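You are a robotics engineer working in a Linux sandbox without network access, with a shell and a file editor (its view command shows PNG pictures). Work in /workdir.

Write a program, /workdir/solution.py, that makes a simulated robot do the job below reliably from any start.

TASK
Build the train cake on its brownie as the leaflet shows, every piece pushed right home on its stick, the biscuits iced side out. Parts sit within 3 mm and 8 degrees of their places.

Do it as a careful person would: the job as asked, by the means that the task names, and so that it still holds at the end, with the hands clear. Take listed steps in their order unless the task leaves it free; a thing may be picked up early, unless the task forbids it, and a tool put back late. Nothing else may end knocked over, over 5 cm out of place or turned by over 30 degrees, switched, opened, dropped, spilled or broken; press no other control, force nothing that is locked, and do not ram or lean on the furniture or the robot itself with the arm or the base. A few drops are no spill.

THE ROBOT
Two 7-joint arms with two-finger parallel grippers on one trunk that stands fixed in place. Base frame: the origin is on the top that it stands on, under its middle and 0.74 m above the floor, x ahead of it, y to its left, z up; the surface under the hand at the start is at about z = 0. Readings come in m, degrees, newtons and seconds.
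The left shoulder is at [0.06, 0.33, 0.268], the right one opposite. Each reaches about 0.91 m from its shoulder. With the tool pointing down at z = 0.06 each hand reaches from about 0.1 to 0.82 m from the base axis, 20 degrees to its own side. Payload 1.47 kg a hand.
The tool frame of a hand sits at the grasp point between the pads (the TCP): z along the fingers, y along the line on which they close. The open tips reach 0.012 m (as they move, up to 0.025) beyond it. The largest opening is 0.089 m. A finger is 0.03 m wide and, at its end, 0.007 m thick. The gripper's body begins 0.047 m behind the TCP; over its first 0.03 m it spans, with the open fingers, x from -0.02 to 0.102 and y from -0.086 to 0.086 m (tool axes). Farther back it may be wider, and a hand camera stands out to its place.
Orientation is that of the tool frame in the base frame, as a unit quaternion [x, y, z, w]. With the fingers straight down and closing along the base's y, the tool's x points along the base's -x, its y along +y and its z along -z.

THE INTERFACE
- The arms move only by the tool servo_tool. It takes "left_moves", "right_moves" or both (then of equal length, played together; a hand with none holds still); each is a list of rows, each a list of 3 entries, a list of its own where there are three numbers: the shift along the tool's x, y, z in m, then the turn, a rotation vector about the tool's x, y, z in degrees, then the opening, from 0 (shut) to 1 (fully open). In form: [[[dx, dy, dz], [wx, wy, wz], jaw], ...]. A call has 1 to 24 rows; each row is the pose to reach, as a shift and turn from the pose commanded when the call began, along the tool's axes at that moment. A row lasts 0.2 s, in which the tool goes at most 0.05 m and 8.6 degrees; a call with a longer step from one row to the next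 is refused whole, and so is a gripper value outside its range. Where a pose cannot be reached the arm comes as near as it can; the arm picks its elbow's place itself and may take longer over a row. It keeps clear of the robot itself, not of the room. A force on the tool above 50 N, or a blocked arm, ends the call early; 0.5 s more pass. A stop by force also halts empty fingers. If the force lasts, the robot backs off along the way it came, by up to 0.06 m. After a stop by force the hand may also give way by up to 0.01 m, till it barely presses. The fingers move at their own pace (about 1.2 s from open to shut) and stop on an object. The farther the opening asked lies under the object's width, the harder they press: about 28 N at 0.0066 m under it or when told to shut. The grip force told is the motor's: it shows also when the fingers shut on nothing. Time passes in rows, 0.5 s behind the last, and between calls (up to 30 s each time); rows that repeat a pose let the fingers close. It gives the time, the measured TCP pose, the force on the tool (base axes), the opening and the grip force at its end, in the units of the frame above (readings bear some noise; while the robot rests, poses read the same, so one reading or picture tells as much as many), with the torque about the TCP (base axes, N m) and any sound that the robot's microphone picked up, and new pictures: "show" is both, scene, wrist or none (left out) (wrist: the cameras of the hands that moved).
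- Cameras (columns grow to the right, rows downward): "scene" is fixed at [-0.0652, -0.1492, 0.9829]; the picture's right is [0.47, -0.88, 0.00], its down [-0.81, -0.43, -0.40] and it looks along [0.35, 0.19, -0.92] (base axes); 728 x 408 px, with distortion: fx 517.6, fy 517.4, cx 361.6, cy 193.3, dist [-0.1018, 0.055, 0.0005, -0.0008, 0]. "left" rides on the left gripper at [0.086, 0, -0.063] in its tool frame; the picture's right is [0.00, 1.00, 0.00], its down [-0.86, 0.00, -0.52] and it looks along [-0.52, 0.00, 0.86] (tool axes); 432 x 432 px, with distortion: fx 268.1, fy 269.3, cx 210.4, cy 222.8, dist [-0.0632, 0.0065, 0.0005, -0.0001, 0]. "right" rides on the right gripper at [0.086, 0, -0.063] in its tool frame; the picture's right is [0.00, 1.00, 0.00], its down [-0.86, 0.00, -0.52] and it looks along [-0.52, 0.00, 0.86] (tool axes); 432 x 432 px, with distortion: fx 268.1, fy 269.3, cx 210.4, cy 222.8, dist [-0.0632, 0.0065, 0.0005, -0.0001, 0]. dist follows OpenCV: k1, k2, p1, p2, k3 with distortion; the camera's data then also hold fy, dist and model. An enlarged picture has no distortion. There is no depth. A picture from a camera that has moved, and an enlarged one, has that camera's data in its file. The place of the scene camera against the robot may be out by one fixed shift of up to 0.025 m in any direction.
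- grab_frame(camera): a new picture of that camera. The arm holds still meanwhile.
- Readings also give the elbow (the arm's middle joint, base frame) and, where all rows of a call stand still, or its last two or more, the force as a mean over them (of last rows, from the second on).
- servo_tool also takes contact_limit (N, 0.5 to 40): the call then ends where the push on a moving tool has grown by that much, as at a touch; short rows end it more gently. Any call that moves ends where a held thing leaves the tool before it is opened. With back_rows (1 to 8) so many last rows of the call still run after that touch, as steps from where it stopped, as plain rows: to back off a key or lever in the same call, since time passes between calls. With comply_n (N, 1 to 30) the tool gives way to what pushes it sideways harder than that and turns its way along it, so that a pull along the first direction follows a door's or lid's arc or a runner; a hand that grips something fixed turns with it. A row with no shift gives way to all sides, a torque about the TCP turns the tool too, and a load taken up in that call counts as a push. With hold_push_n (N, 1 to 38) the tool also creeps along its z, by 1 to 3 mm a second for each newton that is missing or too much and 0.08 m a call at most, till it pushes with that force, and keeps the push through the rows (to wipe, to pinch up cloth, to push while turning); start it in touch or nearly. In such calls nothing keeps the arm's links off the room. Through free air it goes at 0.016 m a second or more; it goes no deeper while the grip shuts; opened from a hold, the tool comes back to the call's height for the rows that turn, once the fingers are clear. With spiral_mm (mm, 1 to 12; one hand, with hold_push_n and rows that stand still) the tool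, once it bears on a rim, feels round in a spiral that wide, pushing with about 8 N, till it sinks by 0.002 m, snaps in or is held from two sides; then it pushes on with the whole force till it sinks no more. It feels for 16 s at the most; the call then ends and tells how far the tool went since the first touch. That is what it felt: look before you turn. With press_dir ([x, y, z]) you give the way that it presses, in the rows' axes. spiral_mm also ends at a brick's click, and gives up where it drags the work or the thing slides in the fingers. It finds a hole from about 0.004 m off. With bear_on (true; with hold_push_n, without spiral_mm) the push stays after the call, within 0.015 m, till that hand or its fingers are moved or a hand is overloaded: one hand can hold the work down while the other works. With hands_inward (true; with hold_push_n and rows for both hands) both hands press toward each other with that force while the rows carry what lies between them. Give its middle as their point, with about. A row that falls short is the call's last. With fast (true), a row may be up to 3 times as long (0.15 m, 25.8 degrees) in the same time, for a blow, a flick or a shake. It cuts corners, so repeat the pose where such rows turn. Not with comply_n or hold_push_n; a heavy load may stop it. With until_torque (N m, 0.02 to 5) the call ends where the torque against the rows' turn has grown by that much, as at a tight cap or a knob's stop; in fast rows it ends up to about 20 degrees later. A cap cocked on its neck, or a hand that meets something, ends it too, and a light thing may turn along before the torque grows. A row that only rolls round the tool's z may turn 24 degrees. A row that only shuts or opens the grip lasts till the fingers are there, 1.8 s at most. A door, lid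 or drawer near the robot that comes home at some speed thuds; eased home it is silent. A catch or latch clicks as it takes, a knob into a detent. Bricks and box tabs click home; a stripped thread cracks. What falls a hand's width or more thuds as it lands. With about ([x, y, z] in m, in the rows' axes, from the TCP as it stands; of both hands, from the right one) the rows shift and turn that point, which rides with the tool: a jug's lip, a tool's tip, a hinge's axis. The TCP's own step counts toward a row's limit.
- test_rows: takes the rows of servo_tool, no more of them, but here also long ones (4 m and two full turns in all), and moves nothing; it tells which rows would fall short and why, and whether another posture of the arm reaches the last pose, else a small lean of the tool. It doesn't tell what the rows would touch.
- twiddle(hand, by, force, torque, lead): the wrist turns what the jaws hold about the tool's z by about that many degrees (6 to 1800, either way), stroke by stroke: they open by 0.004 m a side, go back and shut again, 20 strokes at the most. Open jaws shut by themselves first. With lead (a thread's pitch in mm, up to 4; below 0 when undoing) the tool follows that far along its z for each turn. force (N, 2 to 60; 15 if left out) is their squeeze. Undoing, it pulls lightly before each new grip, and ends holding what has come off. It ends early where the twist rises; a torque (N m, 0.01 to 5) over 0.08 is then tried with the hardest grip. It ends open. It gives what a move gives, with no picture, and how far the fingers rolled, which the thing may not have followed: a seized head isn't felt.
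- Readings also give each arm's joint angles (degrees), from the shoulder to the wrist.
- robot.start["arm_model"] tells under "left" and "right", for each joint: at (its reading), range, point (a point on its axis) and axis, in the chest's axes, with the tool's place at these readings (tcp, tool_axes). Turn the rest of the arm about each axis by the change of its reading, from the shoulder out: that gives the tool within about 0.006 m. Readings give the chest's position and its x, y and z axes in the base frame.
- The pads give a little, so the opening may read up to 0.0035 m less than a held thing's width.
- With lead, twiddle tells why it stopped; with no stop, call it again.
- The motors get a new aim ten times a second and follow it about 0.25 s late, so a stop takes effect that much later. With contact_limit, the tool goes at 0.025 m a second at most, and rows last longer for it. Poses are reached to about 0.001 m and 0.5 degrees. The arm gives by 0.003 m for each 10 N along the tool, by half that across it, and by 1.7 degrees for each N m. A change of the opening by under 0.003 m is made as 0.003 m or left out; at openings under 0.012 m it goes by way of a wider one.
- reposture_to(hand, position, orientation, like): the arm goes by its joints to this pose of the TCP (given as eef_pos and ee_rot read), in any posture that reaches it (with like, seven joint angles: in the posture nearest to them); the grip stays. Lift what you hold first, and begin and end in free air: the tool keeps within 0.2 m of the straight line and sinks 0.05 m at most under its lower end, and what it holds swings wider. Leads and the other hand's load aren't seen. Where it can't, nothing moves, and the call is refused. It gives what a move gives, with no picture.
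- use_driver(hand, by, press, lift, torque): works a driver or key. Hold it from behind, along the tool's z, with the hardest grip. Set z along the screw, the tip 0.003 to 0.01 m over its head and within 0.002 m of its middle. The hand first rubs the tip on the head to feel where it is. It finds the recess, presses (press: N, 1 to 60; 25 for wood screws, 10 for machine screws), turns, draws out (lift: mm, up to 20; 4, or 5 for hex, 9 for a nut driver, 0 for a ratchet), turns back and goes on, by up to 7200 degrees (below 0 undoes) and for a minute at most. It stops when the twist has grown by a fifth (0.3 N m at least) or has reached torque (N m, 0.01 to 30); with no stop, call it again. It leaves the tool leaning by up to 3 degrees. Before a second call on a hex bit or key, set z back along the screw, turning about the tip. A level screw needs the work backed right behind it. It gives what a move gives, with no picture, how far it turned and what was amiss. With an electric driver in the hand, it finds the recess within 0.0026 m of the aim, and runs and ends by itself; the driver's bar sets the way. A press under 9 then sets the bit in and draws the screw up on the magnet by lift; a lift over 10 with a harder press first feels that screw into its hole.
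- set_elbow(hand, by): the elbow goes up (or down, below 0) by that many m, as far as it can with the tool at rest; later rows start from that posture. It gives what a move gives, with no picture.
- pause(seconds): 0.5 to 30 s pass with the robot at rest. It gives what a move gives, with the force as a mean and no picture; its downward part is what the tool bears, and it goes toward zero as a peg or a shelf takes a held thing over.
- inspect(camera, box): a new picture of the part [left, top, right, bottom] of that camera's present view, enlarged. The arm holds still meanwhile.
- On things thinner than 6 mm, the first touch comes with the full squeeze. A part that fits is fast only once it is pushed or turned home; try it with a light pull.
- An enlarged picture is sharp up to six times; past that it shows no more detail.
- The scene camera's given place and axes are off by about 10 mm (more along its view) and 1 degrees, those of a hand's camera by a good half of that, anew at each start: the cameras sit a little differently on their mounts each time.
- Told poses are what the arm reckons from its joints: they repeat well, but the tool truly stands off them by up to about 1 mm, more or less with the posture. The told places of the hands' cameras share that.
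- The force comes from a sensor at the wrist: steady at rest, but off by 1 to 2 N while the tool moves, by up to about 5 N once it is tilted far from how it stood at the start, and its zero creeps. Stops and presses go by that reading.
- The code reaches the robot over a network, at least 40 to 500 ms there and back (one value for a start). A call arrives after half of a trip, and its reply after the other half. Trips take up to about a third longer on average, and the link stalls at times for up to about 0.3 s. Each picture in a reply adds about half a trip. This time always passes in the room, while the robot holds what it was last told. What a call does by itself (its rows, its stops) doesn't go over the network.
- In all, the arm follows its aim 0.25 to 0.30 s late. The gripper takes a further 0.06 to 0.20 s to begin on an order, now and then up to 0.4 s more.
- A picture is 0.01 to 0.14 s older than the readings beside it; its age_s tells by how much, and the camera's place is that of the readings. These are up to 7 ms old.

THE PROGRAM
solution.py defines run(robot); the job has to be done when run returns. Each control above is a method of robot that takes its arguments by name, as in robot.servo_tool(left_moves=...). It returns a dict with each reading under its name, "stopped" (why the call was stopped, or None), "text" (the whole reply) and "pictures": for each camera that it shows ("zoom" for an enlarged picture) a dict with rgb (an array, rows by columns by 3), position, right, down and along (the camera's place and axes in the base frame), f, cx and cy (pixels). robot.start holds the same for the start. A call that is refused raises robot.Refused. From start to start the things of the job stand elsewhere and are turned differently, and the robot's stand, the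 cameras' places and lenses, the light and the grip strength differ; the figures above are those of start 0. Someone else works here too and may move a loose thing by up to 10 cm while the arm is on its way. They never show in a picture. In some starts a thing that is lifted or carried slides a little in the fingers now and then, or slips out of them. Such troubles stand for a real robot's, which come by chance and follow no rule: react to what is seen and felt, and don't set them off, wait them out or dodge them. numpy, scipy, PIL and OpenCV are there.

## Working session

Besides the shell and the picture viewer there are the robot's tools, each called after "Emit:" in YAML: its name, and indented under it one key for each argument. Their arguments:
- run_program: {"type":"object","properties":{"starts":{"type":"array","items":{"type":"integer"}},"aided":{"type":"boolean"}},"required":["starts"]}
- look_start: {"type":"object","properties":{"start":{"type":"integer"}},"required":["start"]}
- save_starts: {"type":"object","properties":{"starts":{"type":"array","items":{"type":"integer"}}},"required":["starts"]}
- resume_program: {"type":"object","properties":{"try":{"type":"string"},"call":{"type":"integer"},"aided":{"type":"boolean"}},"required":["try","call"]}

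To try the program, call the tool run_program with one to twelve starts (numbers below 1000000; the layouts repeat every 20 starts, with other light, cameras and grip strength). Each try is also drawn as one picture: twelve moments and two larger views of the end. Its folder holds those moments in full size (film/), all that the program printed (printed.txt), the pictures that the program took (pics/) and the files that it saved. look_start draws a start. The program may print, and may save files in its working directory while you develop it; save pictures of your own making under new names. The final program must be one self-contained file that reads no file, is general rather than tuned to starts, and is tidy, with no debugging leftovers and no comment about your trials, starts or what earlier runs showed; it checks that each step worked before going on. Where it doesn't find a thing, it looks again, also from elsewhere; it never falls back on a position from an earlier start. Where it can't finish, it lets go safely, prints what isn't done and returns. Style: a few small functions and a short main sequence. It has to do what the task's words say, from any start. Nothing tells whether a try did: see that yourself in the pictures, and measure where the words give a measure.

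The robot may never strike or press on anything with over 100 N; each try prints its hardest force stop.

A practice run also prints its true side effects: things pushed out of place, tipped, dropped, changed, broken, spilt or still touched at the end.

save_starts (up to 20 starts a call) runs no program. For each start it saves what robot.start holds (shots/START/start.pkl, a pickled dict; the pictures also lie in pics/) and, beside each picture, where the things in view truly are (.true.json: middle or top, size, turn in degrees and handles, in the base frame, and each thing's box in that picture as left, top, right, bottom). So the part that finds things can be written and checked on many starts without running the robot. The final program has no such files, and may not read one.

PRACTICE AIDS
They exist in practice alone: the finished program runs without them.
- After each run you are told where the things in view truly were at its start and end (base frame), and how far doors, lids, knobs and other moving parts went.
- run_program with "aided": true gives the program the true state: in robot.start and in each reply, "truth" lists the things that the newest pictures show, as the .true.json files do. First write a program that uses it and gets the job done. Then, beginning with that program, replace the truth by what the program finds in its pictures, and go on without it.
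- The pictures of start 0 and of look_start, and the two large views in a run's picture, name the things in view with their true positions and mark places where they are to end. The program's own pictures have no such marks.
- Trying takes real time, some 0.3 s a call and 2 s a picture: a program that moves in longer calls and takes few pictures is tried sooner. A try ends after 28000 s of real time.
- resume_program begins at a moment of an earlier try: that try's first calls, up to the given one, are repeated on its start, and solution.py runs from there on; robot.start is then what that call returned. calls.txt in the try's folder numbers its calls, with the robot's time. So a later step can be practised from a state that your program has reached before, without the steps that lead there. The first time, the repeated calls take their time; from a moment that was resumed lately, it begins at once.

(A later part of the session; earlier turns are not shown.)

```bash
cd /workdir; cat src/c_vision.py src/f_plan.py debug.py
```

```text
# ---------------------------------------------------------------- seeing

# Hue, its half width, and the ranges of saturation and value.
PAINTS = {'white': (0, 190, -1, 0.1, 0.28, 9), 'dark': (0, 190, -1, 9, -1, 0.33), 'hole': (0, 190, -1, 9, -1, 0.33),
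          'brown': (355, 33, 0.045, 9, -1, 0.68), 'blue': (215, 14, 0.14, 9, 0.1, 9), 'tan': (33, 7.5, 0.11, 9, 0.07, 9),
          'green': (128, 28, 0.14, 9, 0.08, 9), 'yellow': (54, 16, 0.12, 9, 0.2, 9), 'red': (0, 11, 0.17, 9, 0.15, 9),
          'pink': (338, 22, 0.06, 0.38, 0.42, 9), 'orange': (22, 6.5, 0.16, 9, 0.35, 9),
          'glass': (205, 25, 0.04, 0.45, 0.25, 9)}


def hues(tones):
    return cv2.cvtColor(np.maximum((tones / 16) ** 2 - 6, 0.5) / 255, cv2.COLOR_RGB2HSV)


def has_paint(hsv, paint):
    """How well colours agree with a paint, from 0 to 1."""
    hue, width, s0, s1, v0, v1 = PAINTS[paint]
    h, s, v = np.moveaxis(hsv, -1, 0)
    margins = [(width - abs((h - hue + 180) % 360 - 180)) / (2 + width / 4),
               (s - s0) * 16, (s1 - s) * 12, (v - v0) * 10, (v1 - v) * 10]
    return np.prod([np.clip(margin + 0.5, 0, 1) for margin in margins], axis=0)


def white_balance(picture):
    """Channel gains that make the commonest colour, that of the table and the boards, grey."""
    rgb = cv2.blur(picture['rgb'][:280], (5, 5)).reshape(-1, 3).astype(float) + 1
    shares = (rgb / rgb.mean(1, keepdims=True))[(rgb.mean(1) > 70) & (rgb.max(1) < 245)]
    return 1 / np.median(shares, axis=0)


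def camera_pose(picture):
    axes = np.array([picture['right'], picture['down'], picture['along']]).T
    return pose(picture['position'], Rotation.from_matrix(axes).as_matrix())


def sample(image, uv):
    rows = uv.reshape(len(uv), -1, 2).astype(np.float32)
    found = cv2.remap(image, rows, None, cv2.INTER_LINEAR, borderMode=cv2.BORDER_REPLICATE)
    return found.reshape(uv.shape[:-1] + image.shape[2:])


class View:
    """A picture of a hand camera, freed of distortion and colour cast, with the hand that stands in it."""

    def __init__(self, picture, eye, balance, hand):
        rgb, self.f, self.middle = picture['rgb'], picture['f'], np.array([picture['cx'], picture['cy']]) - 0.5
        if 'dist' in picture:
            K = np.array([[self.f, 0, self.middle[0]], [0, self.f, self.middle[1]], [0, 0, 1]])
            told = K + np.diag([0, picture['fy'] - self.f, 0])
            rgb = cv2.undistort(rgb, told, np.array(picture['dist']), None, K)
        self.tone = cv2.GaussianBlur(np.sqrt(rgb * balance + 6, dtype=np.float32) * 16, (0, 0), 0.7)
        self.told, self.hand, self.masks = camera_pose(picture), hand, {}
        self.T = self.told @ eye

    @property
    def eye(self):
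        return self.T[:3, 3]

    def project(self, points):
        seen = apply(inv(self.T), points)
        return self.middle + self.f * seen[..., :2] / np.maximum(seen[..., 2:], MM)

    def painted(self, paint, uv):
        """How well the picture agrees with a paint at these pixels, from 0 to 1."""
        if paint not in self.masks:
            self.masks[paint] = (255 * has_paint(hues(self.tone), paint)).astype(np.uint8)
        return sample(self.masks[paint], uv) / 255

    def frames(self, uv):
        return ((uv > 4) & (uv < np.array(self.tone.shape[1::-1]) - 5)).all(-1)

    def shows(self, points, others):
        """Which points lie in the picture, hidden neither by the hand nor by the other things."""
        shown = self.frames(self.project(points))
        for thing in [*self.hand, *others]:
            rays, toward = points - self.eye, thing.centre - self.eye
            near = shown & (toward @ toward - (unit(rays) @ toward) ** 2 < thing.shape.radius ** 2)
            if near.any():
                shown[near] = thing.cast(self.eye, rays[near])[0] > 0.995
        return shown


def visible_edges(thing, view, others):
    """The thing's edge points that a view shows, their directions, and the paints on either side."""
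    points, tangents = thing.shape.outline(apply(inv(thing.T), view.eye))
    points, tangents = apply(thing.T, points), tangents @ thing.T[:3, :3].T
    sideways = np.cross(unit(points - view.eye), tangents)
    keep = view.shows(points, others) & (np.linalg.norm(sideways, axis=1) > 0.3)
    points, tangents, sideways = points[keep], tangents[keep], unit(sideways[keep]) * 0.4 * MM
    (near, left), (far, right) = [thing.cast(view.eye, unit(points + s - view.eye)) for s in (-sideways, sideways)]
    keep = np.maximum(near, far) > np.linalg.norm(points - view.eye, axis=1) - 1.2 * MM
    keep &= (left != right) | (not thing.shape.smooth)
    return points[keep], tangents[keep], left[keep], right[keep]


def match_edges(view, points, tangents, left, right, reach):
    """Looks across each edge point for the step between its paints. Gives directions, offsets (px) and weights."""
    uv = view.project(points)
    along = unit(view.project(points + 1e-4 * tangents) - uv)
    normal = along[:, ::-1] * [-1, 1]
    span = max(2, reach * view.f / np.median(np.linalg.norm(points - view.eye, axis=1)))
    steps = np.arange(-int(2 * span) - 6, int(2 * span) + 7) / 2
    lines = uv[:, None] + steps[:, None] * normal[:, None]
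    tones = sum(sample(view.tone, lines + k * along[:, None]) for k in (-1.5, 0, 1.5)) / 3
    hsv, agree = hues(tones), np.zeros((len(uv), len(steps) - 8))
    for paint in {*left, *right} - {''}:
        i = (left == paint) | (right == paint)
        mask, on_left, on_right = has_paint(hsv[i], paint), (left[i] == paint)[:, None], (right[i] == paint)[:, None]
        before, after = mask[:, :-8], mask[:, 8:]
        agree[i] += np.where(on_left & on_right, 0.3 * before * after, np.where(on_left, 1, -1) * (before - after))
    agree = np.clip(agree, -0.12, 1) + 0.15
    slope = np.linalg.norm(tones[:, 4:-2] - tones[:, 2:-4], axis=2)
    a, b, c, steps = slope[:, :-2], slope[:, 1:-1], slope[:, 2:], steps[4:-4]
    merit = np.minimum(b, 25) * agree * ((b >= a) & (b > c)) * np.exp(-0.6 * (steps / span) ** 2)
    best = np.arange(len(uv)), merit.argmax(1)
    offset = steps[best[1]] + 0.25 * (a - c)[best] / np.minimum((a - 2 * b + c)[best], -1e-6)
    weight = np.clip((b[best] - 2) / 8, 0, 1) * (merit[best] > 0) * agree[best]
    return normal, np.where(weight > 0, offset, 0), weight


def edge_misses(thing, view, others, reach):
    """For each edge point: how it moves with the thing and with the camera, its miss (m), weight and agreement."""
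    points, *edges = visible_edges(thing, view, others)
    if len(points) < 5:
        return np.zeros((0, 15))
    normal, offset, weight = match_edges(view, points, *edges, reach)
    seen = apply(inv(view.T), points)
    miss = offset * seen[:, 2] / view.f
    push = np.c_[normal, -(normal * seen[:, :2]).sum(1) / seen[:, 2]]
    outward = push @ view.T[:3, :3].T
    agrees = (weight > 0.1) & ((abs(miss) < 0.6 * MM) | (abs(offset) < 0.7))
    return np.c_[outward, np.cross(points - thing.T[:3, 3], outward), -push, -np.cross(seen, push), miss, weight, agrees]


def fit(thing, views, others, doubt, reaches, axes=np.eye(3), calibrate=False):
    """Moves a thing till its edges lie on those in the views. Gives it and the share of edges that agree.

    doubt holds how far it may be off, in mm along and degrees about the axes; reaches, how far (mm) each round
    looks. With calibrate, the camera's place on its hand is fitted too, and the views are moved with it.
    """
    both, prior, T = np.kron(np.eye(2), axes), np.diag([1e3 if calibrate else 1e16] * 12), thing.T
    prior[:6, :6] = both @ np.diag((doubt * np.repeat([MM, np.pi / 180], 3)) ** -2.0) @ both.T
    for reach in np.array(reaches) * MM:
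        table = np.vstack([np.zeros((0, 15))] + [edge_misses(thing.at(T), view, others, reach) for view in views])
        J, (miss, weight, agrees), x = table[:, :12], table[:, 12:].T, np.zeros(12)
        pull = prior @ np.r_[(thing.T - T)[:3, 3], rotvec(thing.T[:3, :3] @ inv(T[:3, :3])), np.zeros(6)]
        for width in np.array([1.5, 0.8, 0.5, 0.4, 0.4]) * reach:
            trust = weight / (1 + ((miss - J @ x) / width) ** 2) ** 2 / max(0.5 * MM, reach / 3) ** 2
            x = np.linalg.solve(prior + J.T @ (J * trust[:, None]), pull + J.T @ (trust * miss))
        T = pose(T[:3, 3] + x[:3], Rotation.from_rotvec(x[3:6]).as_matrix() @ T[:3, :3])
        for view in views * calibrate:
            view.T = view.T @ pose(x[6:9], Rotation.from_rotvec(x[9:]).as_matrix())
    return thing.at(T), agrees.sum() / max(len(agrees), min(len(thing.points) / 4, 100))


def fan(view, thing, n):
    """A square of n by n rays from the camera that covers a thing."""
    grid, (u, v) = np.linspace(-1.15, 1.15, n) * thing.shape.radius, across(unit(thing.centre - view.eye))
    return (thing.centre - view.eye + grid[:, None, None] * u + grid[:, None] * v).reshape(-1, 3)


def right_way_round(thing, views, others):
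    """How much better the colours suit a thing than the same thing flipped, where the two differ; from -1 to 1."""
    rival, votes = thing.at(thing.T @ thing.kind.flips[-1]), [0] * 8
    for view in views:
        rays = fan(view, thing, 120)
        (depth, paints), (_, rivals) = thing.cast(view.eye, rays), rival.cast(view.eye, rays)
        differ = np.flatnonzero((paints != rivals) & (paints != '') & (rivals != ''))
        points = view.eye + rays[differ] * depth[differ, None]
        shown = view.shows(points, others)
        for pair in set(zip(paints[differ][shown], rivals[differ][shown])):
            uv = view.project(points[shown & (paints[differ] == pair[0]) & (rivals[differ] == pair[1])])
            votes.extend(view.painted(pair[0], uv) - view.painted(pair[1], uv))
    return np.mean(votes)


def likeness(thing, views, others, shifts=np.zeros((1, 3))):
    """How well the views' colours agree with the thing, from -1 to 1, for each shift of it."""
    n = 26 if len(shifts) > 1 else 64
    sums = np.zeros((4, len(shifts)))
    for view in views:
        rays = fan(view, thing, n)
        depth, paints = thing.cast(view.eye, rays)
        on = paints != ''
        near = cv2.dilate(on.reshape(n, n).astype(np.uint8), np.ones((n // 7 | 1,) * 2)).ravel() > 0
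        points = view.eye + rays * np.where(on, depth, 1)[:, None]
        shown = near & view.shows(points, others)
        moved = view.project(thing.centre + shifts) - view.project(thing.centre)
        for paint in set(paints[shown]) - {'hole'}:
            uv = view.project(points[shown & (paints == paint)]) + moved[:, None]
            weight = view.frames(uv) * (np.mean(paints[on] == paint) ** -0.35 if paint else 1) / n ** 2
            row = 0 if paint else 2
            sums[row] += (weight * view.painted(paint or thing.kind.paint, uv)).sum(1)
            sums[row + 1] += weight.sum(1)
    return sums[0] / (sums[1] + 0.06) - 0.7 * sums[2] / (sums[3] + 0.01)


def refine(guess, views, others):
    """Fits a resting thing from a rough guess, both ways round. Gives the better and its merit, from 0 to 1."""
    reaches = np.clip(0.45 * min(guess.shape.high - guess.shape.low) / MM, 4, 12) * np.array([1, 1, 0.7, 0.5, 0.3])
    reaches = np.r_[reaches, 1.2, 0.7]
    finds = [fit(guess.at(guess.T @ flip), views, others, (8, 8, 3, 4, 4, 15), reaches) for flip in guess.kind.flips]
    finds = [(thing, np.sqrt(quality * max(0, likeness(thing, views, others)[0]))) for thing, quality in finds]
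    finds.sort(key=lambda find: -find[1])
    if len(views) < 5 and finds[0][1] > .3: note('      flips', *[f[1] for f in finds], right_way_round(finds[0][0], views, others))
    close = len(finds) > 1 and finds[1][1] > 0.8 * finds[0][1]
    return finds[1 if close and right_way_round(finds[0][0], views, others) < 0 else 0]


def seeds(kind, rest, views, others, middle, span):
    """The places, within span of the middle, where the views agree best on the kind's paint."""
    centre = apply(rest, kind.heart)
    step = kind.shape.radius / 6
    x, y = np.meshgrid(*[np.arange(m - s, m + s, step) for m, s in zip(middle, span)])
    points = np.c_[x.ravel(), y.ravel(), np.full(x.size, centre[2])]
    painted, seen = np.zeros((2, x.size))
    for view in views:
        uv = view.project(points.reshape(x.shape + (3,)))
        shown = view.shows(points, [])
        painted, seen = painted + shown * view.painted(kind.paint, uv).ravel(), seen + shown
    share = painted / (seen + 0.7)
    for thing in others:
        share[share > 0.1] *= thing.distance(points[share > 0.1]) > 3 * MM
    share = cv2.GaussianBlur(share.reshape(x.shape), (0, 0), 2.2)
    peaks = np.flatnonzero((share == cv2.dilate(share, np.ones((7, 7)))) & (share > 0.08))
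    return points[peaks[np.argsort(-share.flat[peaks])[:8]]]


def facing(views, point, count):
    """The views that show a point best."""
    framing = [view for view in views if view.shows(point[None], [])[0]]
    return sorted(framing, key=lambda view: np.linalg.norm(view.eye - point))[:count]


def likeliest(guess, views, yaws, step):
    """The turn and shift of a guess that suits the views' colours best, and its likeness."""
    shifts, tries = np.array(list(itertools.product(range(-4, 5), range(-4, 5), [0]))) * step, []
    for yaw in yaws:
        turned = guess.at(pose(guess.heart) @ turn(EZ, yaw) @ pose(-guess.heart) @ guess.T)
        likes = likeness(turned, views, [], shifts)
        tries.append((turned.at(pose(shifts[likes.argmax()]) @ turned.T), likes.max()))
    return max(tries, key=lambda guess: guess[1])


def search(kind, views, others, middle=(0.38, 0), span=(0.28, 0.58), enough=0.53):
    """Looks for a kind of thing in its ways of resting, till a find has enough merit. Gives the best and its merit.

    A later, less usual way of resting has to suit the views clearly better than an earlier one.
    """
    best = None, 0
    for rest in kind.rests:
        rival = 1.12 * best[1]
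        guesses, yaws = [], range(0, 360, 360 if kind.round and abs(rest[2, 2]) > 0.99 else 20)
        for seed in seeds(kind, rest, views, others, middle, span):
            guess, near = Thing(kind.shape, pose(seed - apply(rest, kind.heart)) @ rest, kind), facing(views, seed, 5)
            guess, _ = likeliest(guess, near, yaws, kind.shape.radius / 7)
            guesses.append(likeliest(guess, near, (-10, -5, 0, 5, 10), kind.shape.radius / 25))
        guesses = [guess for guess, like in sorted(guesses, key=lambda guess: -guess[1])
                   if like > 0.2 and not guess.overlaps(others)]
        for guess in guesses[:4]:
            thing, merit = refine(guess, facing(views, guess.centre, 8), others)
            merit *= np.interp(abs(thing.heart - guess.heart)[2] / MM, (6, 14), (1, 0.7))
            if merit > max(best[1], rival) and not thing.overlaps(others):
                best = thing, merit
        if best[1] > enough:
            break
    return best


def search_brownie(views, others):
    """Looks for the brownie by the outline of its blue track. Gives the best find and its merit."""
    corner, step, finds = np.array([0.05, -0.5, 0.012]), 2 * MM, [(None, 0)]
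    points = corner + step * np.stack(np.meshgrid(range(300), range(500), [0]), -1)[:, :, 0]
    for view in views:
        uv = view.project(points)
        blue = (view.painted('blue', uv) * view.frames(uv) > 0.5).astype(np.uint8)
        blue = cv2.morphologyEx(blue, cv2.MORPH_CLOSE, np.ones((9, 9)))
        for contour in cv2.findContours(blue, cv2.RETR_EXTERNAL, cv2.CHAIN_APPROX_SIMPLE)[0]:
            middle, sides, angle = cv2.minAreaRect(contour)
            if abs(np.sort(sides) * step - (0.149, 0.238)).max() < 0.03:
                T = pose(np.r_[corner[:2] + np.array(middle) * step, 0]) @ turn(EZ, angle + 90 * np.argmax(sides))
                finds.append(refine(Thing(CHASSIS.shape, T, CHASSIS), views, others))
    return max(finds, key=lambda find: find[1])


def find_board(wheel, views, others):
    """The board in whose holder a large wheel stands."""
    x, y, _ = -wheel.T[:3, 2]
    T = pose(wheel.T[:3, 3] * [1, 1, 0]) @ turn(EZ, np.degrees(np.arctan2(y, x))) @ shift(80, 0, 0)
    views = facing(views, T[:3, 3], 8)
    finds = [fit(Thing(board_shape(side), T), views, others, (5, 5, 1, 0.3, 0.3, 4), (8, 6, 4, 3, 2, 1)) for side in (1, -1)]
    return max(finds, key=lambda find: find[1])


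# ---------------------------------------------------------------- choosing how to hold a piece

Plan = collections.namedtuple('Plan', 'arm grasp places')


class Stop:
    """Where a piece is taken or left: poses that are equally good, and the straight way out along an axis.

    The fingers open there by gap (mm), and may reach under the piece by so many mm. A piece that is in the hand
    already has its grasp, and is allowed some slack.
    """

    def __init__(self, scene, piece, places, gap, under, axis=EZ, travel=0):
        holder = scene.holder(piece)
        self.arms, self.slack = ([holder], 2 * MM) if holder else (scene.arms, 0)
        self.grasps = [Grasp(inv(holder.held), holder.width, 0)] if holder else piece.kind.grasps
        self.piece, self.places, self.obstacles = piece, np.array(places), scene.others(piece)
        self.gap, self.axis, self.travel = gap * MM, axis, travel * MM
        self.poses = self.places @ np.array([grasp.T for grasp in self.grasps])[:, None]
        self.crowds = np.full(self.poses.shape[:2], -1.0)
        floors = (self.places[:, 2, :3] @ piece.at(LEVEL).points.T).min(1) - under * MM + self.places[:, 2, 3]
        tips = np.array([[[x, y * grasp.width / MM, finger_reach(grasp.width / MM)] for x in (-15, 15) for y in (-0.5, 0.5)]
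                         for grasp in self.grasps]) * MM
        lowest = np.einsum('gpi,gti->gpt', self.poses[..., 2, :3], tips).min(2) + self.poses[..., 2, 3]
        self.crowds[lowest < floors - self.slack] = np.inf

    def path(self, T):
        """The tool's poses: clear of the stick with the piece, clear of the piece without it, and at the place."""
        return pose(self.axis * (self.travel + 5 * MM)) @ T, T @ shift(0, 0, -45), T

    def crowding(self, g, p):
        """A cost for how near the hand comes to other things on its ways in and out; infinite if it touches."""
        out, back, T = self.path(self.poses[g, p])
        width = self.grasps[g].width
        empty, shut = hand_points(width + self.gap), hand_points(width - 2 * MM * self.piece.kind.soft)
        sliding = [T @ shift(0, 0, -mm) for mm in (9, 18, 30)]
        if not self.slack and clearance([T] + sliding, empty, [self.piece.at(self.places[p])], enough=MM) <= 0:
            return np.inf
        least = np.inf
        for bulk, poses in ((empty, [T]), (shut, [T]), (empty, sliding + [lifted(back, h) for h in (0, 0.04, 0.1)]),
                            (shut, [lifted(out, h) for h in (0, 0.012, 0.03, 0.06, 0.11)])):
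            least = min(least, clearance(poses, bulk, self.obstacles, enough=8 * MM, fatal=-self.slack))
            if least < -self.slack:
                return np.inf
        return 3 * np.exp(-least / (1.5 * MM))


def choose(scene, *stops):
    """The easiest arm and grasp that serve at all stops, with the piece's place at each; None if there is none."""
    arms, grasps_ = stops[0].arms, stops[0].grasps
    base, reached, strains = np.array([grasp.cost for grasp in grasps_]), set(), None
    for _ in range(7000):
        strains = strains or [np.array([arm.strain(stop.poses) for arm in arms]) for stop in stops]
        costs = [strain + np.maximum(stop.crowds, 0) for strain, stop in zip(strains, stops)]
        totals = base + sum(cost.min(2) for cost in costs)
        a, g = np.unravel_index(totals.argmin(), totals.shape)
        if totals[a, g] == np.inf:
            break
        picks = [(stop, cost[a, g].argmin()) for stop, cost in zip(stops, costs)]
        unseen = [(stop, p) for stop, p in picks if stop.crowds[g, p] < 0]
        untried = [(stop, p) for stop, p in picks if (a, g, stop, p) not in reached]
        if unseen:
            stop, p = unseen[-1]
            stop.crowds[g, p] = stop.crowding(g, p)
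        elif untried:
            stop, p = untried[-1]
            out, back, T = stop.path(stop.poses[g, p])
            if scene.reaches(arms[a], lifted(out, 0.03), out, back, T):
                reached.add((a, g, stop, p))
            else:
                note('  refused', arms[a].side, T)
                strains = None
        else:
            note('plan', arms[a].side, totals[a, g], 'grasp', base[g], 'strain', [s[a, g, p] for s, (_, p) in zip(strains, picks)],
                 'crowd', [stop.crowds[g, p] for stop, p in picks], 'checks', _, *[stop.poses[g, p] for stop, p in picks])
            return Plan(arms[a], grasps_[g], [stop.places[p] for stop, p in picks])
    note('no plan', len(stops), _)
    return None


def taking(scene, piece):
    return Stop(scene, piece, piece.kind.alike(piece.T), 11, 0)


def seating(scene, piece, step, short=0):
    """The piece on its stick, so many mm short of its seat."""
    seat = step.base(scene).T @ step.seat @ shift(0, 0, short)
    return Stop(scene, piece, piece.kind.alike(seat), 6, 30, seat[:3, 2], step.travel - short)


def roomy_spots(scene, piece):
    """Three level spots, on the boards or the bare table, with much room round them."""
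    def room(free):
        return cv2.distanceTransform(np.pad(free, 1).astype(np.uint8), cv2.DIST_L2, 5)[1:-1, 1:-1] * step

    step, eye, spots = 5 * MM, np.array([0.35, 0, 50]), []
    floor = np.stack(np.meshgrid(np.arange(0.2, 0.56, step), np.arange(-0.52, 0.52, step), [0]), -1)[:, :, 0]
    depths = [thing.cast(eye, floor.reshape(-1, 3) - eye)[0] for thing in scene.others(piece)]
    heights = np.maximum(1 - np.min(depths, axis=0), 0).reshape(floor.shape[:2]) * eye[2]
    floor[..., 2] = (heights > 4 * MM) * 8 * MM
    level = np.maximum(room(heights < 4 * MM), room(abs(heights - 8 * MM) < 3 * MM)) > piece.shape.radius
    merit = level * np.minimum(room(heights < 11 * MM), 0.09) - 0.06 * np.linalg.norm(floor - piece.centre, axis=2)
    for _ in range(3):
        spots.append(floor.reshape(-1, 3)[merit.argmax()])
        merit[np.linalg.norm(floor - spots[-1], axis=2) < 0.05] = -1
    return spots


def laying(scene, piece, rest, yaws):
    """The piece just above a roomy spot, to rest there in that way, at one of the yaws."""
    rest = pose([0, 0, 6 * MM - piece.at(rest).points[:, 2].min()] - piece.at(rest).centre * [1, 1, 0]) @ rest
    places = [T for spot in roomy_spots(scene, piece) for yaw in yaws
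              for T in piece.kind.alike(pose(spot) @ turn(EZ, yaw) @ rest, 180)]
    return Stop(scene, piece, places, 6, 6)


def choose_laying(scene, piece, *before):
    """A plan that ends with the piece laid down: in its usual way if it can be, and so that a hand gets at either end."""
    ways = itertools.product(piece.kind.rests, ((90, -90), (60, 120, -60, -120)))
    return next(filter(None, (choose(scene, *before, laying(scene, piece, *way)) for way in ways)), None)




# ---------------------------------------------------------------- development only
import time as _time, pickle as _pickle
_D = {}
_N = [0]; _T0 = _time.time(); _LOG = open('log.txt', 'w')


def _fmt(x, previous):
    if isinstance(x, Thing):
        if isinstance(previous, Thing):
            return 'd' + _fmt(pose((previous.T - x.T)[:3, 3], previous.T[:3, :3] @ inv(x.T[:3, :3])), None)
        return '@' + _fmt(x.centre * 1e3, None)
    if isinstance(x, np.ndarray) and x.shape == (4, 4):
        if x[2, 2] < -0.2:
            return '<%s az %.0f lean %.0f to %.0f>' % (_fmt(x[:3, 3] * 1e3, None), np.degrees(np.arctan2(x[1, 0], x[0, 0])), np.degrees(np.arccos(min(1, -x[2, 2]))), np.degrees(np.arctan2(-x[1, 2], -x[0, 2])))
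        return '<%s %s>' % (_fmt(x[:3, 3] * 1e3, None), _fmt(np.degrees(rotvec(x[:3, :3])), None))
    if isinstance(x, (np.ndarray, list)) and np.ndim(x): return '[' + ' '.join('%.1f' % v for v in x) + ']'
    if isinstance(x, (float, np.floating, np.ndarray)): return '%.2f' % x
    return str(x)


def note(*items, level=1):
    print('%4.0f' % (_time.time() - _T0), *[_fmt(x, p) for x, p in zip(items, (None,) + items)], file=_LOG, flush=True)


def dump(view, things, others=()):
    im = np.clip((view.tone / 16) ** 2 - 6, 0, 255).astype(np.uint8).copy()
    for t in things:
        for u, v in view.project(visible_edges(t, view, others)[0]):
            cv2.circle(im, (int(u * 16), int(v * 16)), 12, (0, 255, 255), -1, cv2.LINE_AA, 4)
    _N[0] += 1
    tag = lambda t: (t.kind.name if t.kind else None, t.T)
    _D[_N[0]] = dict(told=view.told, T=view.T, f=view.f, hand=(view.hand[0].T, view.hand[0].shape.boxes[0][0][1] * 2), load=[tag(t) for t in view.hand[1:]], things=[tag(t) for t in things], others=[tag(t) for t in others], eye=inv(view.told) @ view.T, balance=view.balance)
    _pickle.dump(_D, open('dumps.pkl', 'wb'))
    cv2.imwrite('d%03d.jpg' % _N[0], im[..., ::-1]); print('     (d%03d)' % _N[0], file=_LOG)
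cv2.setNumThreads(1)
try:
    import threadpoolctl; threadpoolctl.threadpool_limits(1)
except Exception as _e:
    import os as _os; print('threads', _os.environ.get('OMP_NUM_THREADS'), _os.environ.get('OPENBLAS_NUM_THREADS'), file=_LOG)

_init = View.__init__
def _init2(self, picture, eye, balance, hand):
    _init(self, picture, eye, balance, hand); self.balance = balance
View.__init__ = _init2

_run = run
def run(robot):
    try:
        _run(robot)
    except Exception:
        import traceback; print(traceback.format_exc(), file=_LOG, flush=True); print('CRASH, see log')
```

```bash
cd /workdir; cat src/a_geometry.py src/d_arm.py; cat m.py
```

```text
"""Builds the train cake: finds each piece with the hand cameras, pushes it home on its stick and checks it."""
import collections
import contextlib
import functools
import itertools

import cv2
import numpy as np
from scipy.spatial.transform import Rotation

MM = 0.001
FULL_OPENING = 0.0888
CAMERA = np.array([0.086, 0, -0.063])  # in the tool's frame
EX, EY, EZ = np.eye(3)


# ---------------------------------------------------------------- poses and solids

def unit(v):
    return v / np.maximum(np.linalg.norm(v, axis=-1, keepdims=True), 1e-12)


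def across(axis):
    """Two unit vectors square to an axis and to each other."""
    u = unit(np.cross(axis, EZ if abs(axis[2]) < 0.9 else EX))
    return u, np.cross(axis, u)


def pose(position, axes=np.eye(3)):
    T = np.eye(4)
    T[:3, :3], T[:3, 3] = axes, position
    return T


def shift(*mm):
    return pose(np.ravel(mm) * MM)


def turn(axis, degrees):
    return pose(0, Rotation.from_rotvec(axis * np.radians(degrees)).as_matrix())


def lifted(T, height):
    return pose(EZ * height) @ T


def upright(T):
    """The pose set flat on the table."""
    return pose(T[:3, 3] * [1, 1, 0]) @ turn(EZ, np.degrees(np.arctan2(T[1, 0], T[0, 0])))


def apply(T, points):
    return points @ T[:3, :3].T + T[:3, 3]


def rotvec(axes):
    return Rotation.from_matrix(axes).as_rotvec()


def apart(A, B):
    """How far two poses lie apart, in m and degrees."""
    cosine = (np.trace(A[:3, :3].T @ B[:3, :3]) - 1) / 2
    return np.linalg.norm(A[:3, 3] - B[:3, 3]), np.degrees(np.arccos(np.clip(cosine, -1, 1)))


def spaced(length, step):
    """Fractions that spread points evenly along a length."""
    n = max(2, round(length / step))
    return (np.arange(n)[:, None] + 0.5) / n


inv = np.linalg.inv


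class Shape:
    """Painted boxes and cones, given in mm, with points along their edges. A smooth shape shows its outline only."""

    def __init__(self, step, smooth=False):
        self.step, self.smooth, self.boxes, self.cones, self.edges = step * MM, smooth, [], [], []
        self.low, self.high = np.full(3, np.inf), np.full(3, -np.inf)

    def grow(self, low, high):
        self.low, self.high = np.minimum(self.low, low), np.maximum(self.high, high)
        self.centre, self.radius = (self.low + self.high) / 2, np.linalg.norm(self.high - self.low) / 2

    def box(self, a, b, paint):
        low, high = np.minimum(a, b) * MM, np.maximum(a, b) * MM
        self.boxes.append((low, high, paint))
        self.grow(low, high)
        size = high - low
        for axis in np.flatnonzero(size > 2.1 * MM):
            ends = [{0} if i == axis else {0, 1} if size[i] > 1.2 * MM else {0.5} for i in range(3)]
            t = spaced(size[axis], self.step)
            for corner in itertools.product(*ends):
                self.edges.append((low + (corner + t * np.eye(3)[axis]) * size, np.eye(3)[axis] + 0 * t))

    def lathe(self, origin, axis, profile, paint, rims=()):
        """A body of revolution from (height, radius) pairs; rims are the pairs that show as an edge."""
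        origin, profile = np.array(origin) * MM, np.array(profile) * MM
        for (h0, r0), (h1, r1) in zip(profile, profile[1:]):
            self.cones.append((origin + h0 * axis, axis, h1 - h0, r0, r1, paint))
        for h, r in profile:
            self.grow(origin + h * axis - r * (1 - abs(axis)), origin + h * axis + r * (1 - abs(axis)))
        u, v = across(axis)
        for h, r in profile[list(rims)]:
            t = 2 * np.pi * spaced(max(2 * np.pi * r, 10 * self.step), self.step)
            self.edges.append((origin + h * axis + r * (np.cos(t) * u + np.sin(t) * v), np.cos(t) * v - np.sin(t) * u))

    def outline(self, eye):
        """Points and directions of all edges and of the cones' silhouettes, as seen from eye."""
        edges = list(self.edges)
        for origin, axis, length, r0, r1, _ in self.cones:
            height = (eye - origin) @ axis
            out = eye - origin - height * axis
            c = (r0 + (r1 - r0) * height / length) / max(np.linalg.norm(out), 1e-9)
            if length > 1.4 * MM and abs(c) < 0.98:
                t = spaced(length, self.step)
                for sign in (1, -1):
                    side = c * unit(out) + sign * np.sqrt(1 - c * c) * np.cross(axis, unit(out))
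                    run = length * axis + (r1 - r0) * side
                    edges.append((origin + r0 * side + t * run, unit(run) + 0 * t))
        return [np.concatenate(part) for part in zip(*edges)]

    def cast(self, eye, rays):
        """For each ray from eye: how many of its lengths away it first meets the shape, and the paint there."""
        depth, paints = np.full(len(rays), np.inf), np.full(len(rays), '', 'U8')

        def meet(t, hit, paint):
            hit = hit & (t > 0) & (t < depth)
            depth[hit], paints[hit] = t[hit], paint

        with np.errstate(all='ignore'):
            for low, high, paint in self.boxes:
                a, b = (low - eye)[:, None] / rays.T, (high - eye)[:, None] / rays.T
                near, far = np.minimum(a, b), np.maximum(a, b)
                near = np.maximum(np.maximum(near[0], near[1]), near[2])
                meet(near, (near < far[0]) & (near < far[1]) & (near < far[2]), paint)
            squared = (rays * rays).sum(1)
            for origin, axis, length, r0, r1, paint in self.cones:
                eye_h, ray_h, slope = (eye - origin) @ axis, rays @ axis, (r1 - r0) / length
                out, eye_r = eye - origin - eye_h * axis, r0 + slope * eye_h
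                a, b, c = squared - ray_h ** 2, rays @ out, out @ out
                A, B = a - (slope * ray_h) ** 2, b - eye_r * slope * ray_h
                t = (-B - np.sqrt(B * B - A * (c - eye_r ** 2))) / A
                meet(t, abs(eye_h + t * ray_h - length / 2) <= length / 2, paint)
                for h, r in ((0, r0), (length, r1)):
                    t = (h - eye_h) / ray_h
                    meet(t, (a * t + 2 * b) * t + c <= r * r, paint)
        return depth, paints

    def distance(self, points):
        """How far points lie outside the shape (below 0: inside). Mere markings are left out."""
        def outside(*beyond):
            return np.sqrt(sum(np.maximum(b, 0) ** 2 for b in beyond)) + np.minimum(np.maximum.reduce(beyond), 0)

        found = [outside(*(abs(points - (low + high) / 2) - (high - low) / 2).T)
                 for low, high, _ in self.boxes if min(high - low) > 1.1 * MM]
        for origin, axis, length, r0, r1, _ in self.cones:
            if length > 1.1 * MM:
                h = (points - origin) @ axis
                r = np.sqrt(np.maximum(((points - origin) ** 2).sum(1) - h * h, 0))
                found.append(outside(abs(h - length / 2) - length / 2, r - np.interp(h, (0, length), (r0, r1))))
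        return np.minimum.reduce(found)


# ---------------------------------------------------------------- the arms

class Trouble(Exception):
    """A step did not go as planned."""


class Moved(Trouble):
    """A thing is no longer where it was seen."""


def hand_pose(position, azimuth, tilt=0):
    """Fingers down, the camera on the side of the azimuth, the hand leaning toward it by tilt."""
    return pose(position) @ turn(EZ, azimuth) @ turn(EY, tilt) @ turn(EX, 180)


def between(A, B, step):
    """Poses on the straight way from A to B, close enough together to be rows."""
    distance, degrees = apart(A, B)
    n = int(max(distance / step, degrees / 8)) + 1
    spin = rotvec(A[:3, :3].T @ B[:3, :3])
    return [pose(A[:3, 3] + (B - A)[:3, 3] * t, A[:3, :3] @ Rotation.from_rotvec(spin * t).as_matrix())
            for t in np.arange(1, n + 1) / n]


class Arm:
    """One arm with its camera. It may carry a load: a thing, held at a pose in the tool's frame."""

    def __init__(self, robot, side):
        self.robot, self.side, self.read = robot, side, robot.start
        self.column = np.array(robot.start['arm_model'][side]['point'][0]) * [1, 1, 0]
        self.sign = np.sign(self.column[1])
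        self.aim, self.jaw = self.T, float(self.get('opening'))
        self.lens = robot.start['pictures'][side]
        self.mount = inv(self.T) @ camera_pose(self.lens)
        self.eye, self.balance = np.eye(4), None
        self.load, self.held, self.width, self.refused = None, None, None, []
        self.parking = hand_pose(self.column + [0.15, self.sign * 0.32, 0.3], self.sign * 60)

    def call(self, control, **arguments):
        try:
            return getattr(self.robot, control)(**arguments)
        except self.robot.Refused as refusal:
            raise Trouble(str(refusal))

    def get(self, name):
        return np.array(self.read[f'{self.side}_{name}'])

    @property
    def T(self):
        return pose(self.get('eef_pos'), Rotation.from_quat(self.get('ee_rot')).as_matrix())

    @property
    def gripping(self):
        return self.get('grasp_force') > 0.6

    def bulk(self):
        """Points on the hand and its load in the tool's frame, with their margins."""
        points, margins = hand_points(self.jaw)
        if self.load is None:
            return points, margins
        extra = self.load.at(self.held).points[::4]
        return np.r_[points, extra], np.r_[margins, np.full(len(extra), MM)]

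    def strain(self, poses):
        """A rough measure of how awkward each tool pose is for this arm; infinite where it is of no use."""
        x, z, position = poses[..., :3, 0], poses[..., :3, 2], poses[..., :3, 3]
        lean = np.degrees(np.arccos(np.clip(-z[..., 2], -1, 1)))
        out = (position - 0.247 * z - self.column)[..., :2]
        side = (x + x[..., 2:] * (z - EZ) / (1.001 - z[..., 2:]))[..., :2]
        roll = np.degrees(np.arccos(np.clip((unit(side) * unit(out)).sum(-1), -1, 1)))
        out = np.linalg.norm(out, axis=-1)
        strain = (lean / 25) ** 2 + (roll / 125) ** 6 + (np.maximum(0.21 - out, 0) / 0.019) ** 2 + (out / 0.6) ** 4
        berth = np.linalg.norm((position - self.column * [1, -1, 1])[..., :2], axis=-1)
        strain += (np.maximum(0.27 - berth, 0) / 0.025) ** 2
        useless = (lean > 72) | (roll > 165) | (out < 0.17) | (out > 0.72) | (berth < 0.2)
        for T in self.refused:
            useless |= (np.linalg.norm(position - T[:3, 3], axis=-1) < 0.025) & (x @ T[:3, 0] + z @ T[:3, 2] > 1.985)
        return np.where(useless, np.inf, strain)

    def bearing(self, position):
        x, y, _ = position - self.column
        return turn(EZ, np.degrees(np.arctan2(y, x)))

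    def wrist(self, T):
        """The tool's lean and roll as seen from the arm's column; the last joint ends at a half turn of roll."""
        axes = (self.bearing(T[:3, 3]).T @ T)[:3, :3]
        lean = unit(np.cross(-EZ, axes[:, 2])) * np.arccos(np.clip(-axes[2, 2], -1, 1))
        x, y, _ = Rotation.from_rotvec(-lean).apply(axes[:, 0])
        return np.append(lean, np.degrees(np.arctan2(y, x)))

    def route(self, A, B, height):
        """Up from A, across at that height, keeping off the arm's own column, and down to B."""
        ends = np.array([np.r_[T[:2, 3] - self.column[:2], max(T[2, 3], height), self.wrist(T)] for T in (A, B)])
        nearest = min(0.3, *np.hypot(ends[:, 0], ends[:, 1]))
        way = []
        for q in np.linspace(*ends, 7):
            q[:2] *= max(1, nearest / np.hypot(*q[:2]))
            lean = pose(0, Rotation.from_rotvec(q[3:6]).as_matrix())
            way.append(pose(self.column + q[:3]) @ self.bearing(self.column + q[:3]) @ lean @ hand_pose(0, q[6]))
        return way + [B]

    def rows(self, way):
        rows, last = [], np.zeros(3)
        for S in inv(self.aim) @ np.array(way):
            spin = np.degrees(rotvec(S[:3, :3]))
            last = min(spin, spin - 360 * unit(spin), key=lambda same: np.linalg.norm(same - last))
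            rows.append([S[:3, 3].tolist(), last.tolist(), min(self.jaw / FULL_OPENING, 1)])
        return {f'{self.side}_moves': rows}

    def reaches(self, way):
        return 'fall short' not in self.call('test_rows', **self.rows(way))['text']

    def send(self, poses, **options):
        self.read = self.call('servo_tool', **self.rows(poses), **options)
        distance, degrees = apart(self.T, poses[-1])
        stopped = self.read['stopped'] or ('the arm fell short' if distance > 0.008 or degrees > 4 else None)
        self.aim = self.T if stopped else poses[-1]
        if self.load:
            self.load.T = self.T @ self.held
        return stopped

    def move(self, *way, step=None, **options):
        """Goes through the poses and comes to rest. A soft load that only seems to have left is carried on."""
        step = step or (0.025 if self.load else 0.04)
        poses = [T for A, B in zip((self.aim,) + way, way) for T in between(A, B, step)] + [way[-1]] * 2
        for _ in range(len(poses) + 5):
            part, poses = poses[:24], poses[24:]
            stopped = self.send(part, **options)
            if stopped and 'left the tool' in stopped and (self.load is None or self.gripping):
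                poses = part[np.argmin([np.dot(apart(self.T, T), (400, 1)) for T in part]):] + poses
            elif stopped or not poses:
                break
        if stopped:
            self.refused += [way[-1]] * ('fell short' in stopped)
            raise Trouble(stopped)

    def set_jaw(self, opening):
        self.jaw = min(opening, FULL_OPENING)
        self.send([self.aim])

    def rest(self):
        self.read = self.call('pause', seconds=0.5)

    def look(self, thing=None):
        """A view from the hand's camera; if a thing is given, enlarged round it."""
        if thing is None:
            picture = self.call('grab_frame', camera=self.side)['pictures'][self.side]
        else:
            size, f = self.lens['rgb'].shape[0], self.lens['f']
            x, y, depth = apply(inv(self.T @ self.mount @ self.eye), thing.centre)
            half = int(np.clip(f * (thing.shape.radius + 0.015) / depth, size / 10, size / 2))
            u, v = np.clip([self.lens['cx'] + f * x / depth, self.lens['cy'] + f * y / depth], half, size - half)
            box = [int(u) - half, int(v) - half, int(u) + half, int(v) + half]
            picture = self.call('inspect', camera=self.side, box=box)['pictures']['zoom']
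        if self.balance is None:
            self.balance = white_balance(picture)
        hand = [Thing(hand_shape(float(self.get('opening'))), self.T)]
        if self.load not in (None, thing):
            hand.append(self.load.at(self.load.T))
        return View(picture, self.eye, self.balance, hand)

    def viewpoint(self, target, azimuth, tilt, distance):
        """The tool pose that shows the target in the part of the picture which the fingers leave free."""
        T = hand_pose(0, azimuth, tilt)
        return pose(target - apply(T @ self.mount, unit(np.array([0, -0.23, 1])) * distance)) @ T


import sys,cv2,numpy as np
d=sys.argv[1];ids=sys.argv[2:]
ims=[cv2.resize(cv2.imread(f'runs/{d}/d{int(i):03d}.jpg'),(500,500)) for i in ids]
for im,i in zip(ims,ids): cv2.putText(im,i,(5,25),0,.8,(0,0,255),2)
c=min(3,len(ims))
while len(ims)%c: ims.append(ims[0]*0)
cv2.imwrite('v/m.jpg',np.vstack([np.hstack(ims[i:i+c]) for i in range(0,len(ims),c)]))
```

```bash
cd /workdir; export OMP_NUM_THREADS=1 OPENBLAS_NUM_THREADS=1; awk '/===== dome/{f=1} f' runs/034_start48/log.txt | grep -v '    out' | cut -c1-200 | head -90
```

```text
1238 ===== dome 631.30 823.70
1247       flips 0.67 0.33 0.98
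1247   recheck gumdrop 0.67 @[352.9 -414.3 31.8] d<[0.0 -0.1 0.0] [-0.3 0.7 0.6]>
1247   confirm brownie 0.73 @[259.7 -85.6 69.0] d<[0.1 -2.5 0.3] [-0.5 -0.2 -0.3]>
1247   confirm gumdrop 0.88 @[352.6 -414.6 31.7] d<[-0.3 -0.3 -0.1] [-0.3 0.0 -0.0]>
1252 plan right 6.27 grasp 2.71 strain [0.6 1.1] crowd [1.2 0.7] checks 851 <[352.0 -417.0 62.9] az 71 lean 17 to 71> <[265.3 -84.7 133.3] az -0 lean 24 to -4>
1258   confirm gumdrop 0.73 @[352.3 -413.7 31.8] d<[-0.6 0.5 -0.0] [-0.3 0.0 -0.0]>
1260   confirm gumdrop 0.87 @[352.5 -413.9 31.6] d<[-0.4 0.3 -0.3] [-0.3 0.1 -0.0]>
     (d086)
1265   grip 3 21.60 6.80
1268   in hand 0.94 1 @[10.1 0.7 29.3] d<[-1.3 0.6 0.5] [-0.2 -3.4 0.1]> 6.50
     (d087)
1269 plan right 1.52 grasp 0 strain [0.9] crowd [0.7] checks 19 <[265.2 -84.2 133.1] az -0 lean 21 to -5>
1276   confirm brownie 0.79 @[260.1 -84.0 68.2] d<[0.1 -0.5 -0.5] [-0.3 0.1 0.0]>
1278   in hand 0.97 1 @[10.6 0.4 31.1] d<[0.5 -0.3 1.8] [0.9 -0.0 -0.3]> 6.40
     (d088)
1279   base 0.73 @[225.3 -83.6 77.8] d<[-3.1 0.4 0.1] [-0.0 -0.9 0.3]>
     (d089)
1283   in hand 0.96 1 @[10.3 0.3 31.0] d<[-0.3 -0.0 -0.0] [-0.1 1.5 0.0]> 6.40
     (d090)
1283   base 0.81 @[223.5 -83.8 77.0] d<[-1.8 -0.3 -0.6] [0.1 -1.0 -0.7]>
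     (d091)
1288   felt to 22
1289   in hand 0.97 1 @[10.4 0.3 31.1] d<[0.2 -0.0 0.1] [-0.1 0.1 0.0]> 6.40
     (d092)
1293 plan right 1.03 grasp 0 strain [0.8] crowd [0.2] checks 17 <[259.5 -84.4 135.4] az -2 lean 20 to -5>
1297   in hand 0.96 1 @[10.1 0.3 30.8] d<[-0.3 0.0 -0.3] [-0.0 -1.0 0.0]> 6.80
     (d093)
1298   base 0.84 @[223.2 -83.4 75.9] d<[-0.3 0.3 -1.1] [-0.6 -0.3 -0.4]>
     (d094)
1301   in hand 0.95 1 @[10.3 0.5 31.5] d<[0.2 0.2 0.8] [-0.1 0.9 0.0]> 6.50
     (d095)
1301   base 0.81 @[222.1 -83.8 75.5] d<[-1.1 -0.4 -0.3] [-0.4 -0.7 -0.1]>
     (d096)
1317   felt to 14
1318   in hand 0.93 8 @[7.9 0.5 23.2] d<[-2.4 -0.1 -8.4] [-0.9 1.1 0.3]> 6.90
     (d097)
1321 no plan 1 23
1322 plan right 0.82 grasp 0 strain [0.8] crowd [0.0] checks 4 <[257.2 -84.2 138.2] az -12 lean 20 to -16>
1325   in hand 0.91 1 @[7.5 0.5 23.1] d<[-0.4 0.0 -0.0] [-0.7 0.5 0.3]> 7.00
     (d098)
1326   base 0.86 @[221.4 -82.8 74.5] d<[-0.7 1.1 -1.1] [-0.0 0.5 -0.0]>
     (d099)
1330   in hand 0.94 1 @[7.4 0.5 23.2] d<[-0.0 0.1 0.0] [0.1 -0.3 -0.0]> 7.00
     (d100)
1330   base 0.66 @[220.6 -82.7 75.7] d<[-0.8 0.1 1.2] [0.0 0.0 0.3]>
     (d101)
1347   felt to 14
1348   in hand 0.93 3 @[3.3 0.4 17.1] d<[-4.1 -0.1 -6.1] [-0.0 -0.8 0.0]> 6.50
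     (d102)
1351 TROUBLE the dome does not go on
1352 no plan 1 0
1353 no plan 1 0
1353 plan right 0.83 grasp 0 strain [0.8] crowd [0.0] checks 5 <[310.0 -247.8 50.7] az -90 lean 20 to -94>
1371   felt to -3.00
1387       flips 0.44 0.38 0.00
1387   recheck gumdrop 0.44 @[313.8 -201.8 46.4] d<[5.0 43.0 19.8] az -100 lean 2 to 8>
1387   confirm brownie 0.75 @[260.0 -85.4 69.0] d<[0.2 -2.1 0.3] [-0.4 -0.1 -0.1]>
1387   confirm gumdrop 0.09 @[313.9 -200.7 46.2] d<[0.1 1.1 -0.2] [0.2 -0.0 -0.0]>
     (d103)
1396       flips 0.34 0.30 0.28
1396       flips 0.52 0.51 -0.86
1396       flips 0.35 0.30 0.09
1396       flips 0.33 0.31 0.09
1397       flips 0.62 0.50 0.97
1397   recheck gumdrop 0.62 @[310.6 -178.5 3.6] d<[-3.2 23.3 -41.8] az -20 lean 6 to -93>
1403 plan right 5.96 grasp 2.71 strain [1.3 0.9] crowd [0.2 0.7] checks 846 <[309.4 -181.1 34.6] az -82 lean 27 to -89> <[255.2 -82.8 132.8] az -6 lean 22 to -7>
1409   confirm gumdrop 0.75 @[311.6 -178.4 3.5] d<[1.0 0.1 -0.1] [0.2 0.7 0.1]>
1412   confirm gumdrop 0.53 @[311.3 -178.4 4.3] d<[0.7 0.2 0.6] [0.1 0.4 0.1]>
     (d104)
1418   grip 3 21.60 7.70
1422   in hand 0.74 12 @[5.8 -0.2 32.3] d<[-5.5 -0.1 4.0] [-1.5 -15.0 0.2]> 7.30
     (d105)
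1423 plan right 0.24 grasp 0 strain [0.2] crowd [0.1] checks 13 <[253.4 -83.6 134.3] az -6 lean 7 to -21>
1429   confirm brownie 0.88 @[260.3 -83.9 68.9] d<[0.3 -0.5 0.2] [-0.3 0.1 0.0]>
1433   in hand 0.77 12 @[4.2 0.1 33.0] d<[-1.4 0.2 0.8] [0.0 -12.3 0.0]> 7.10
     (d106)
1434   base 0.93 @[223.2 -83.4 74.9] d<[2.5 -0.8 -1.1] [0.2 1.7 -0.4]>
     (d107)
1434 plan right 0.18 grasp 0 strain [0.1] crowd [0.1] checks 10 <[252.5 -85.9 132.4] az 10 lean 4 to -141>
1439   in hand 0.83 2 @[3.9 0.1 32.4] d<[-0.4 0.0 -0.7] [-0.0 -0.3 -0.0]> 7.10
     (d108)
1440   base 0.88 @[224.3 -84.3 75.6] d<[1.2 -0.9 0.6] [-1.4 1.0 0.0]>
     (d109)
1443   in hand 0.84 8 @[6.3 0.0 29.0] d<[2.4 -0.0 -3.3] [0.1 -2.6 0.0]> 6.80
     (d110)
1444   base 0.95 @[223.3 -84.3 75.3] d<[-1.0 -0.1 -0.3] [0.4 -0.2 -0.3]>
     (d111)
1452   felt to 14
1453   in hand 0.81 8 @[8.3 0.2 25.6] d<[2.0 0.1 -3.4] [0.2 -3.1 0.1]> 7.70
```

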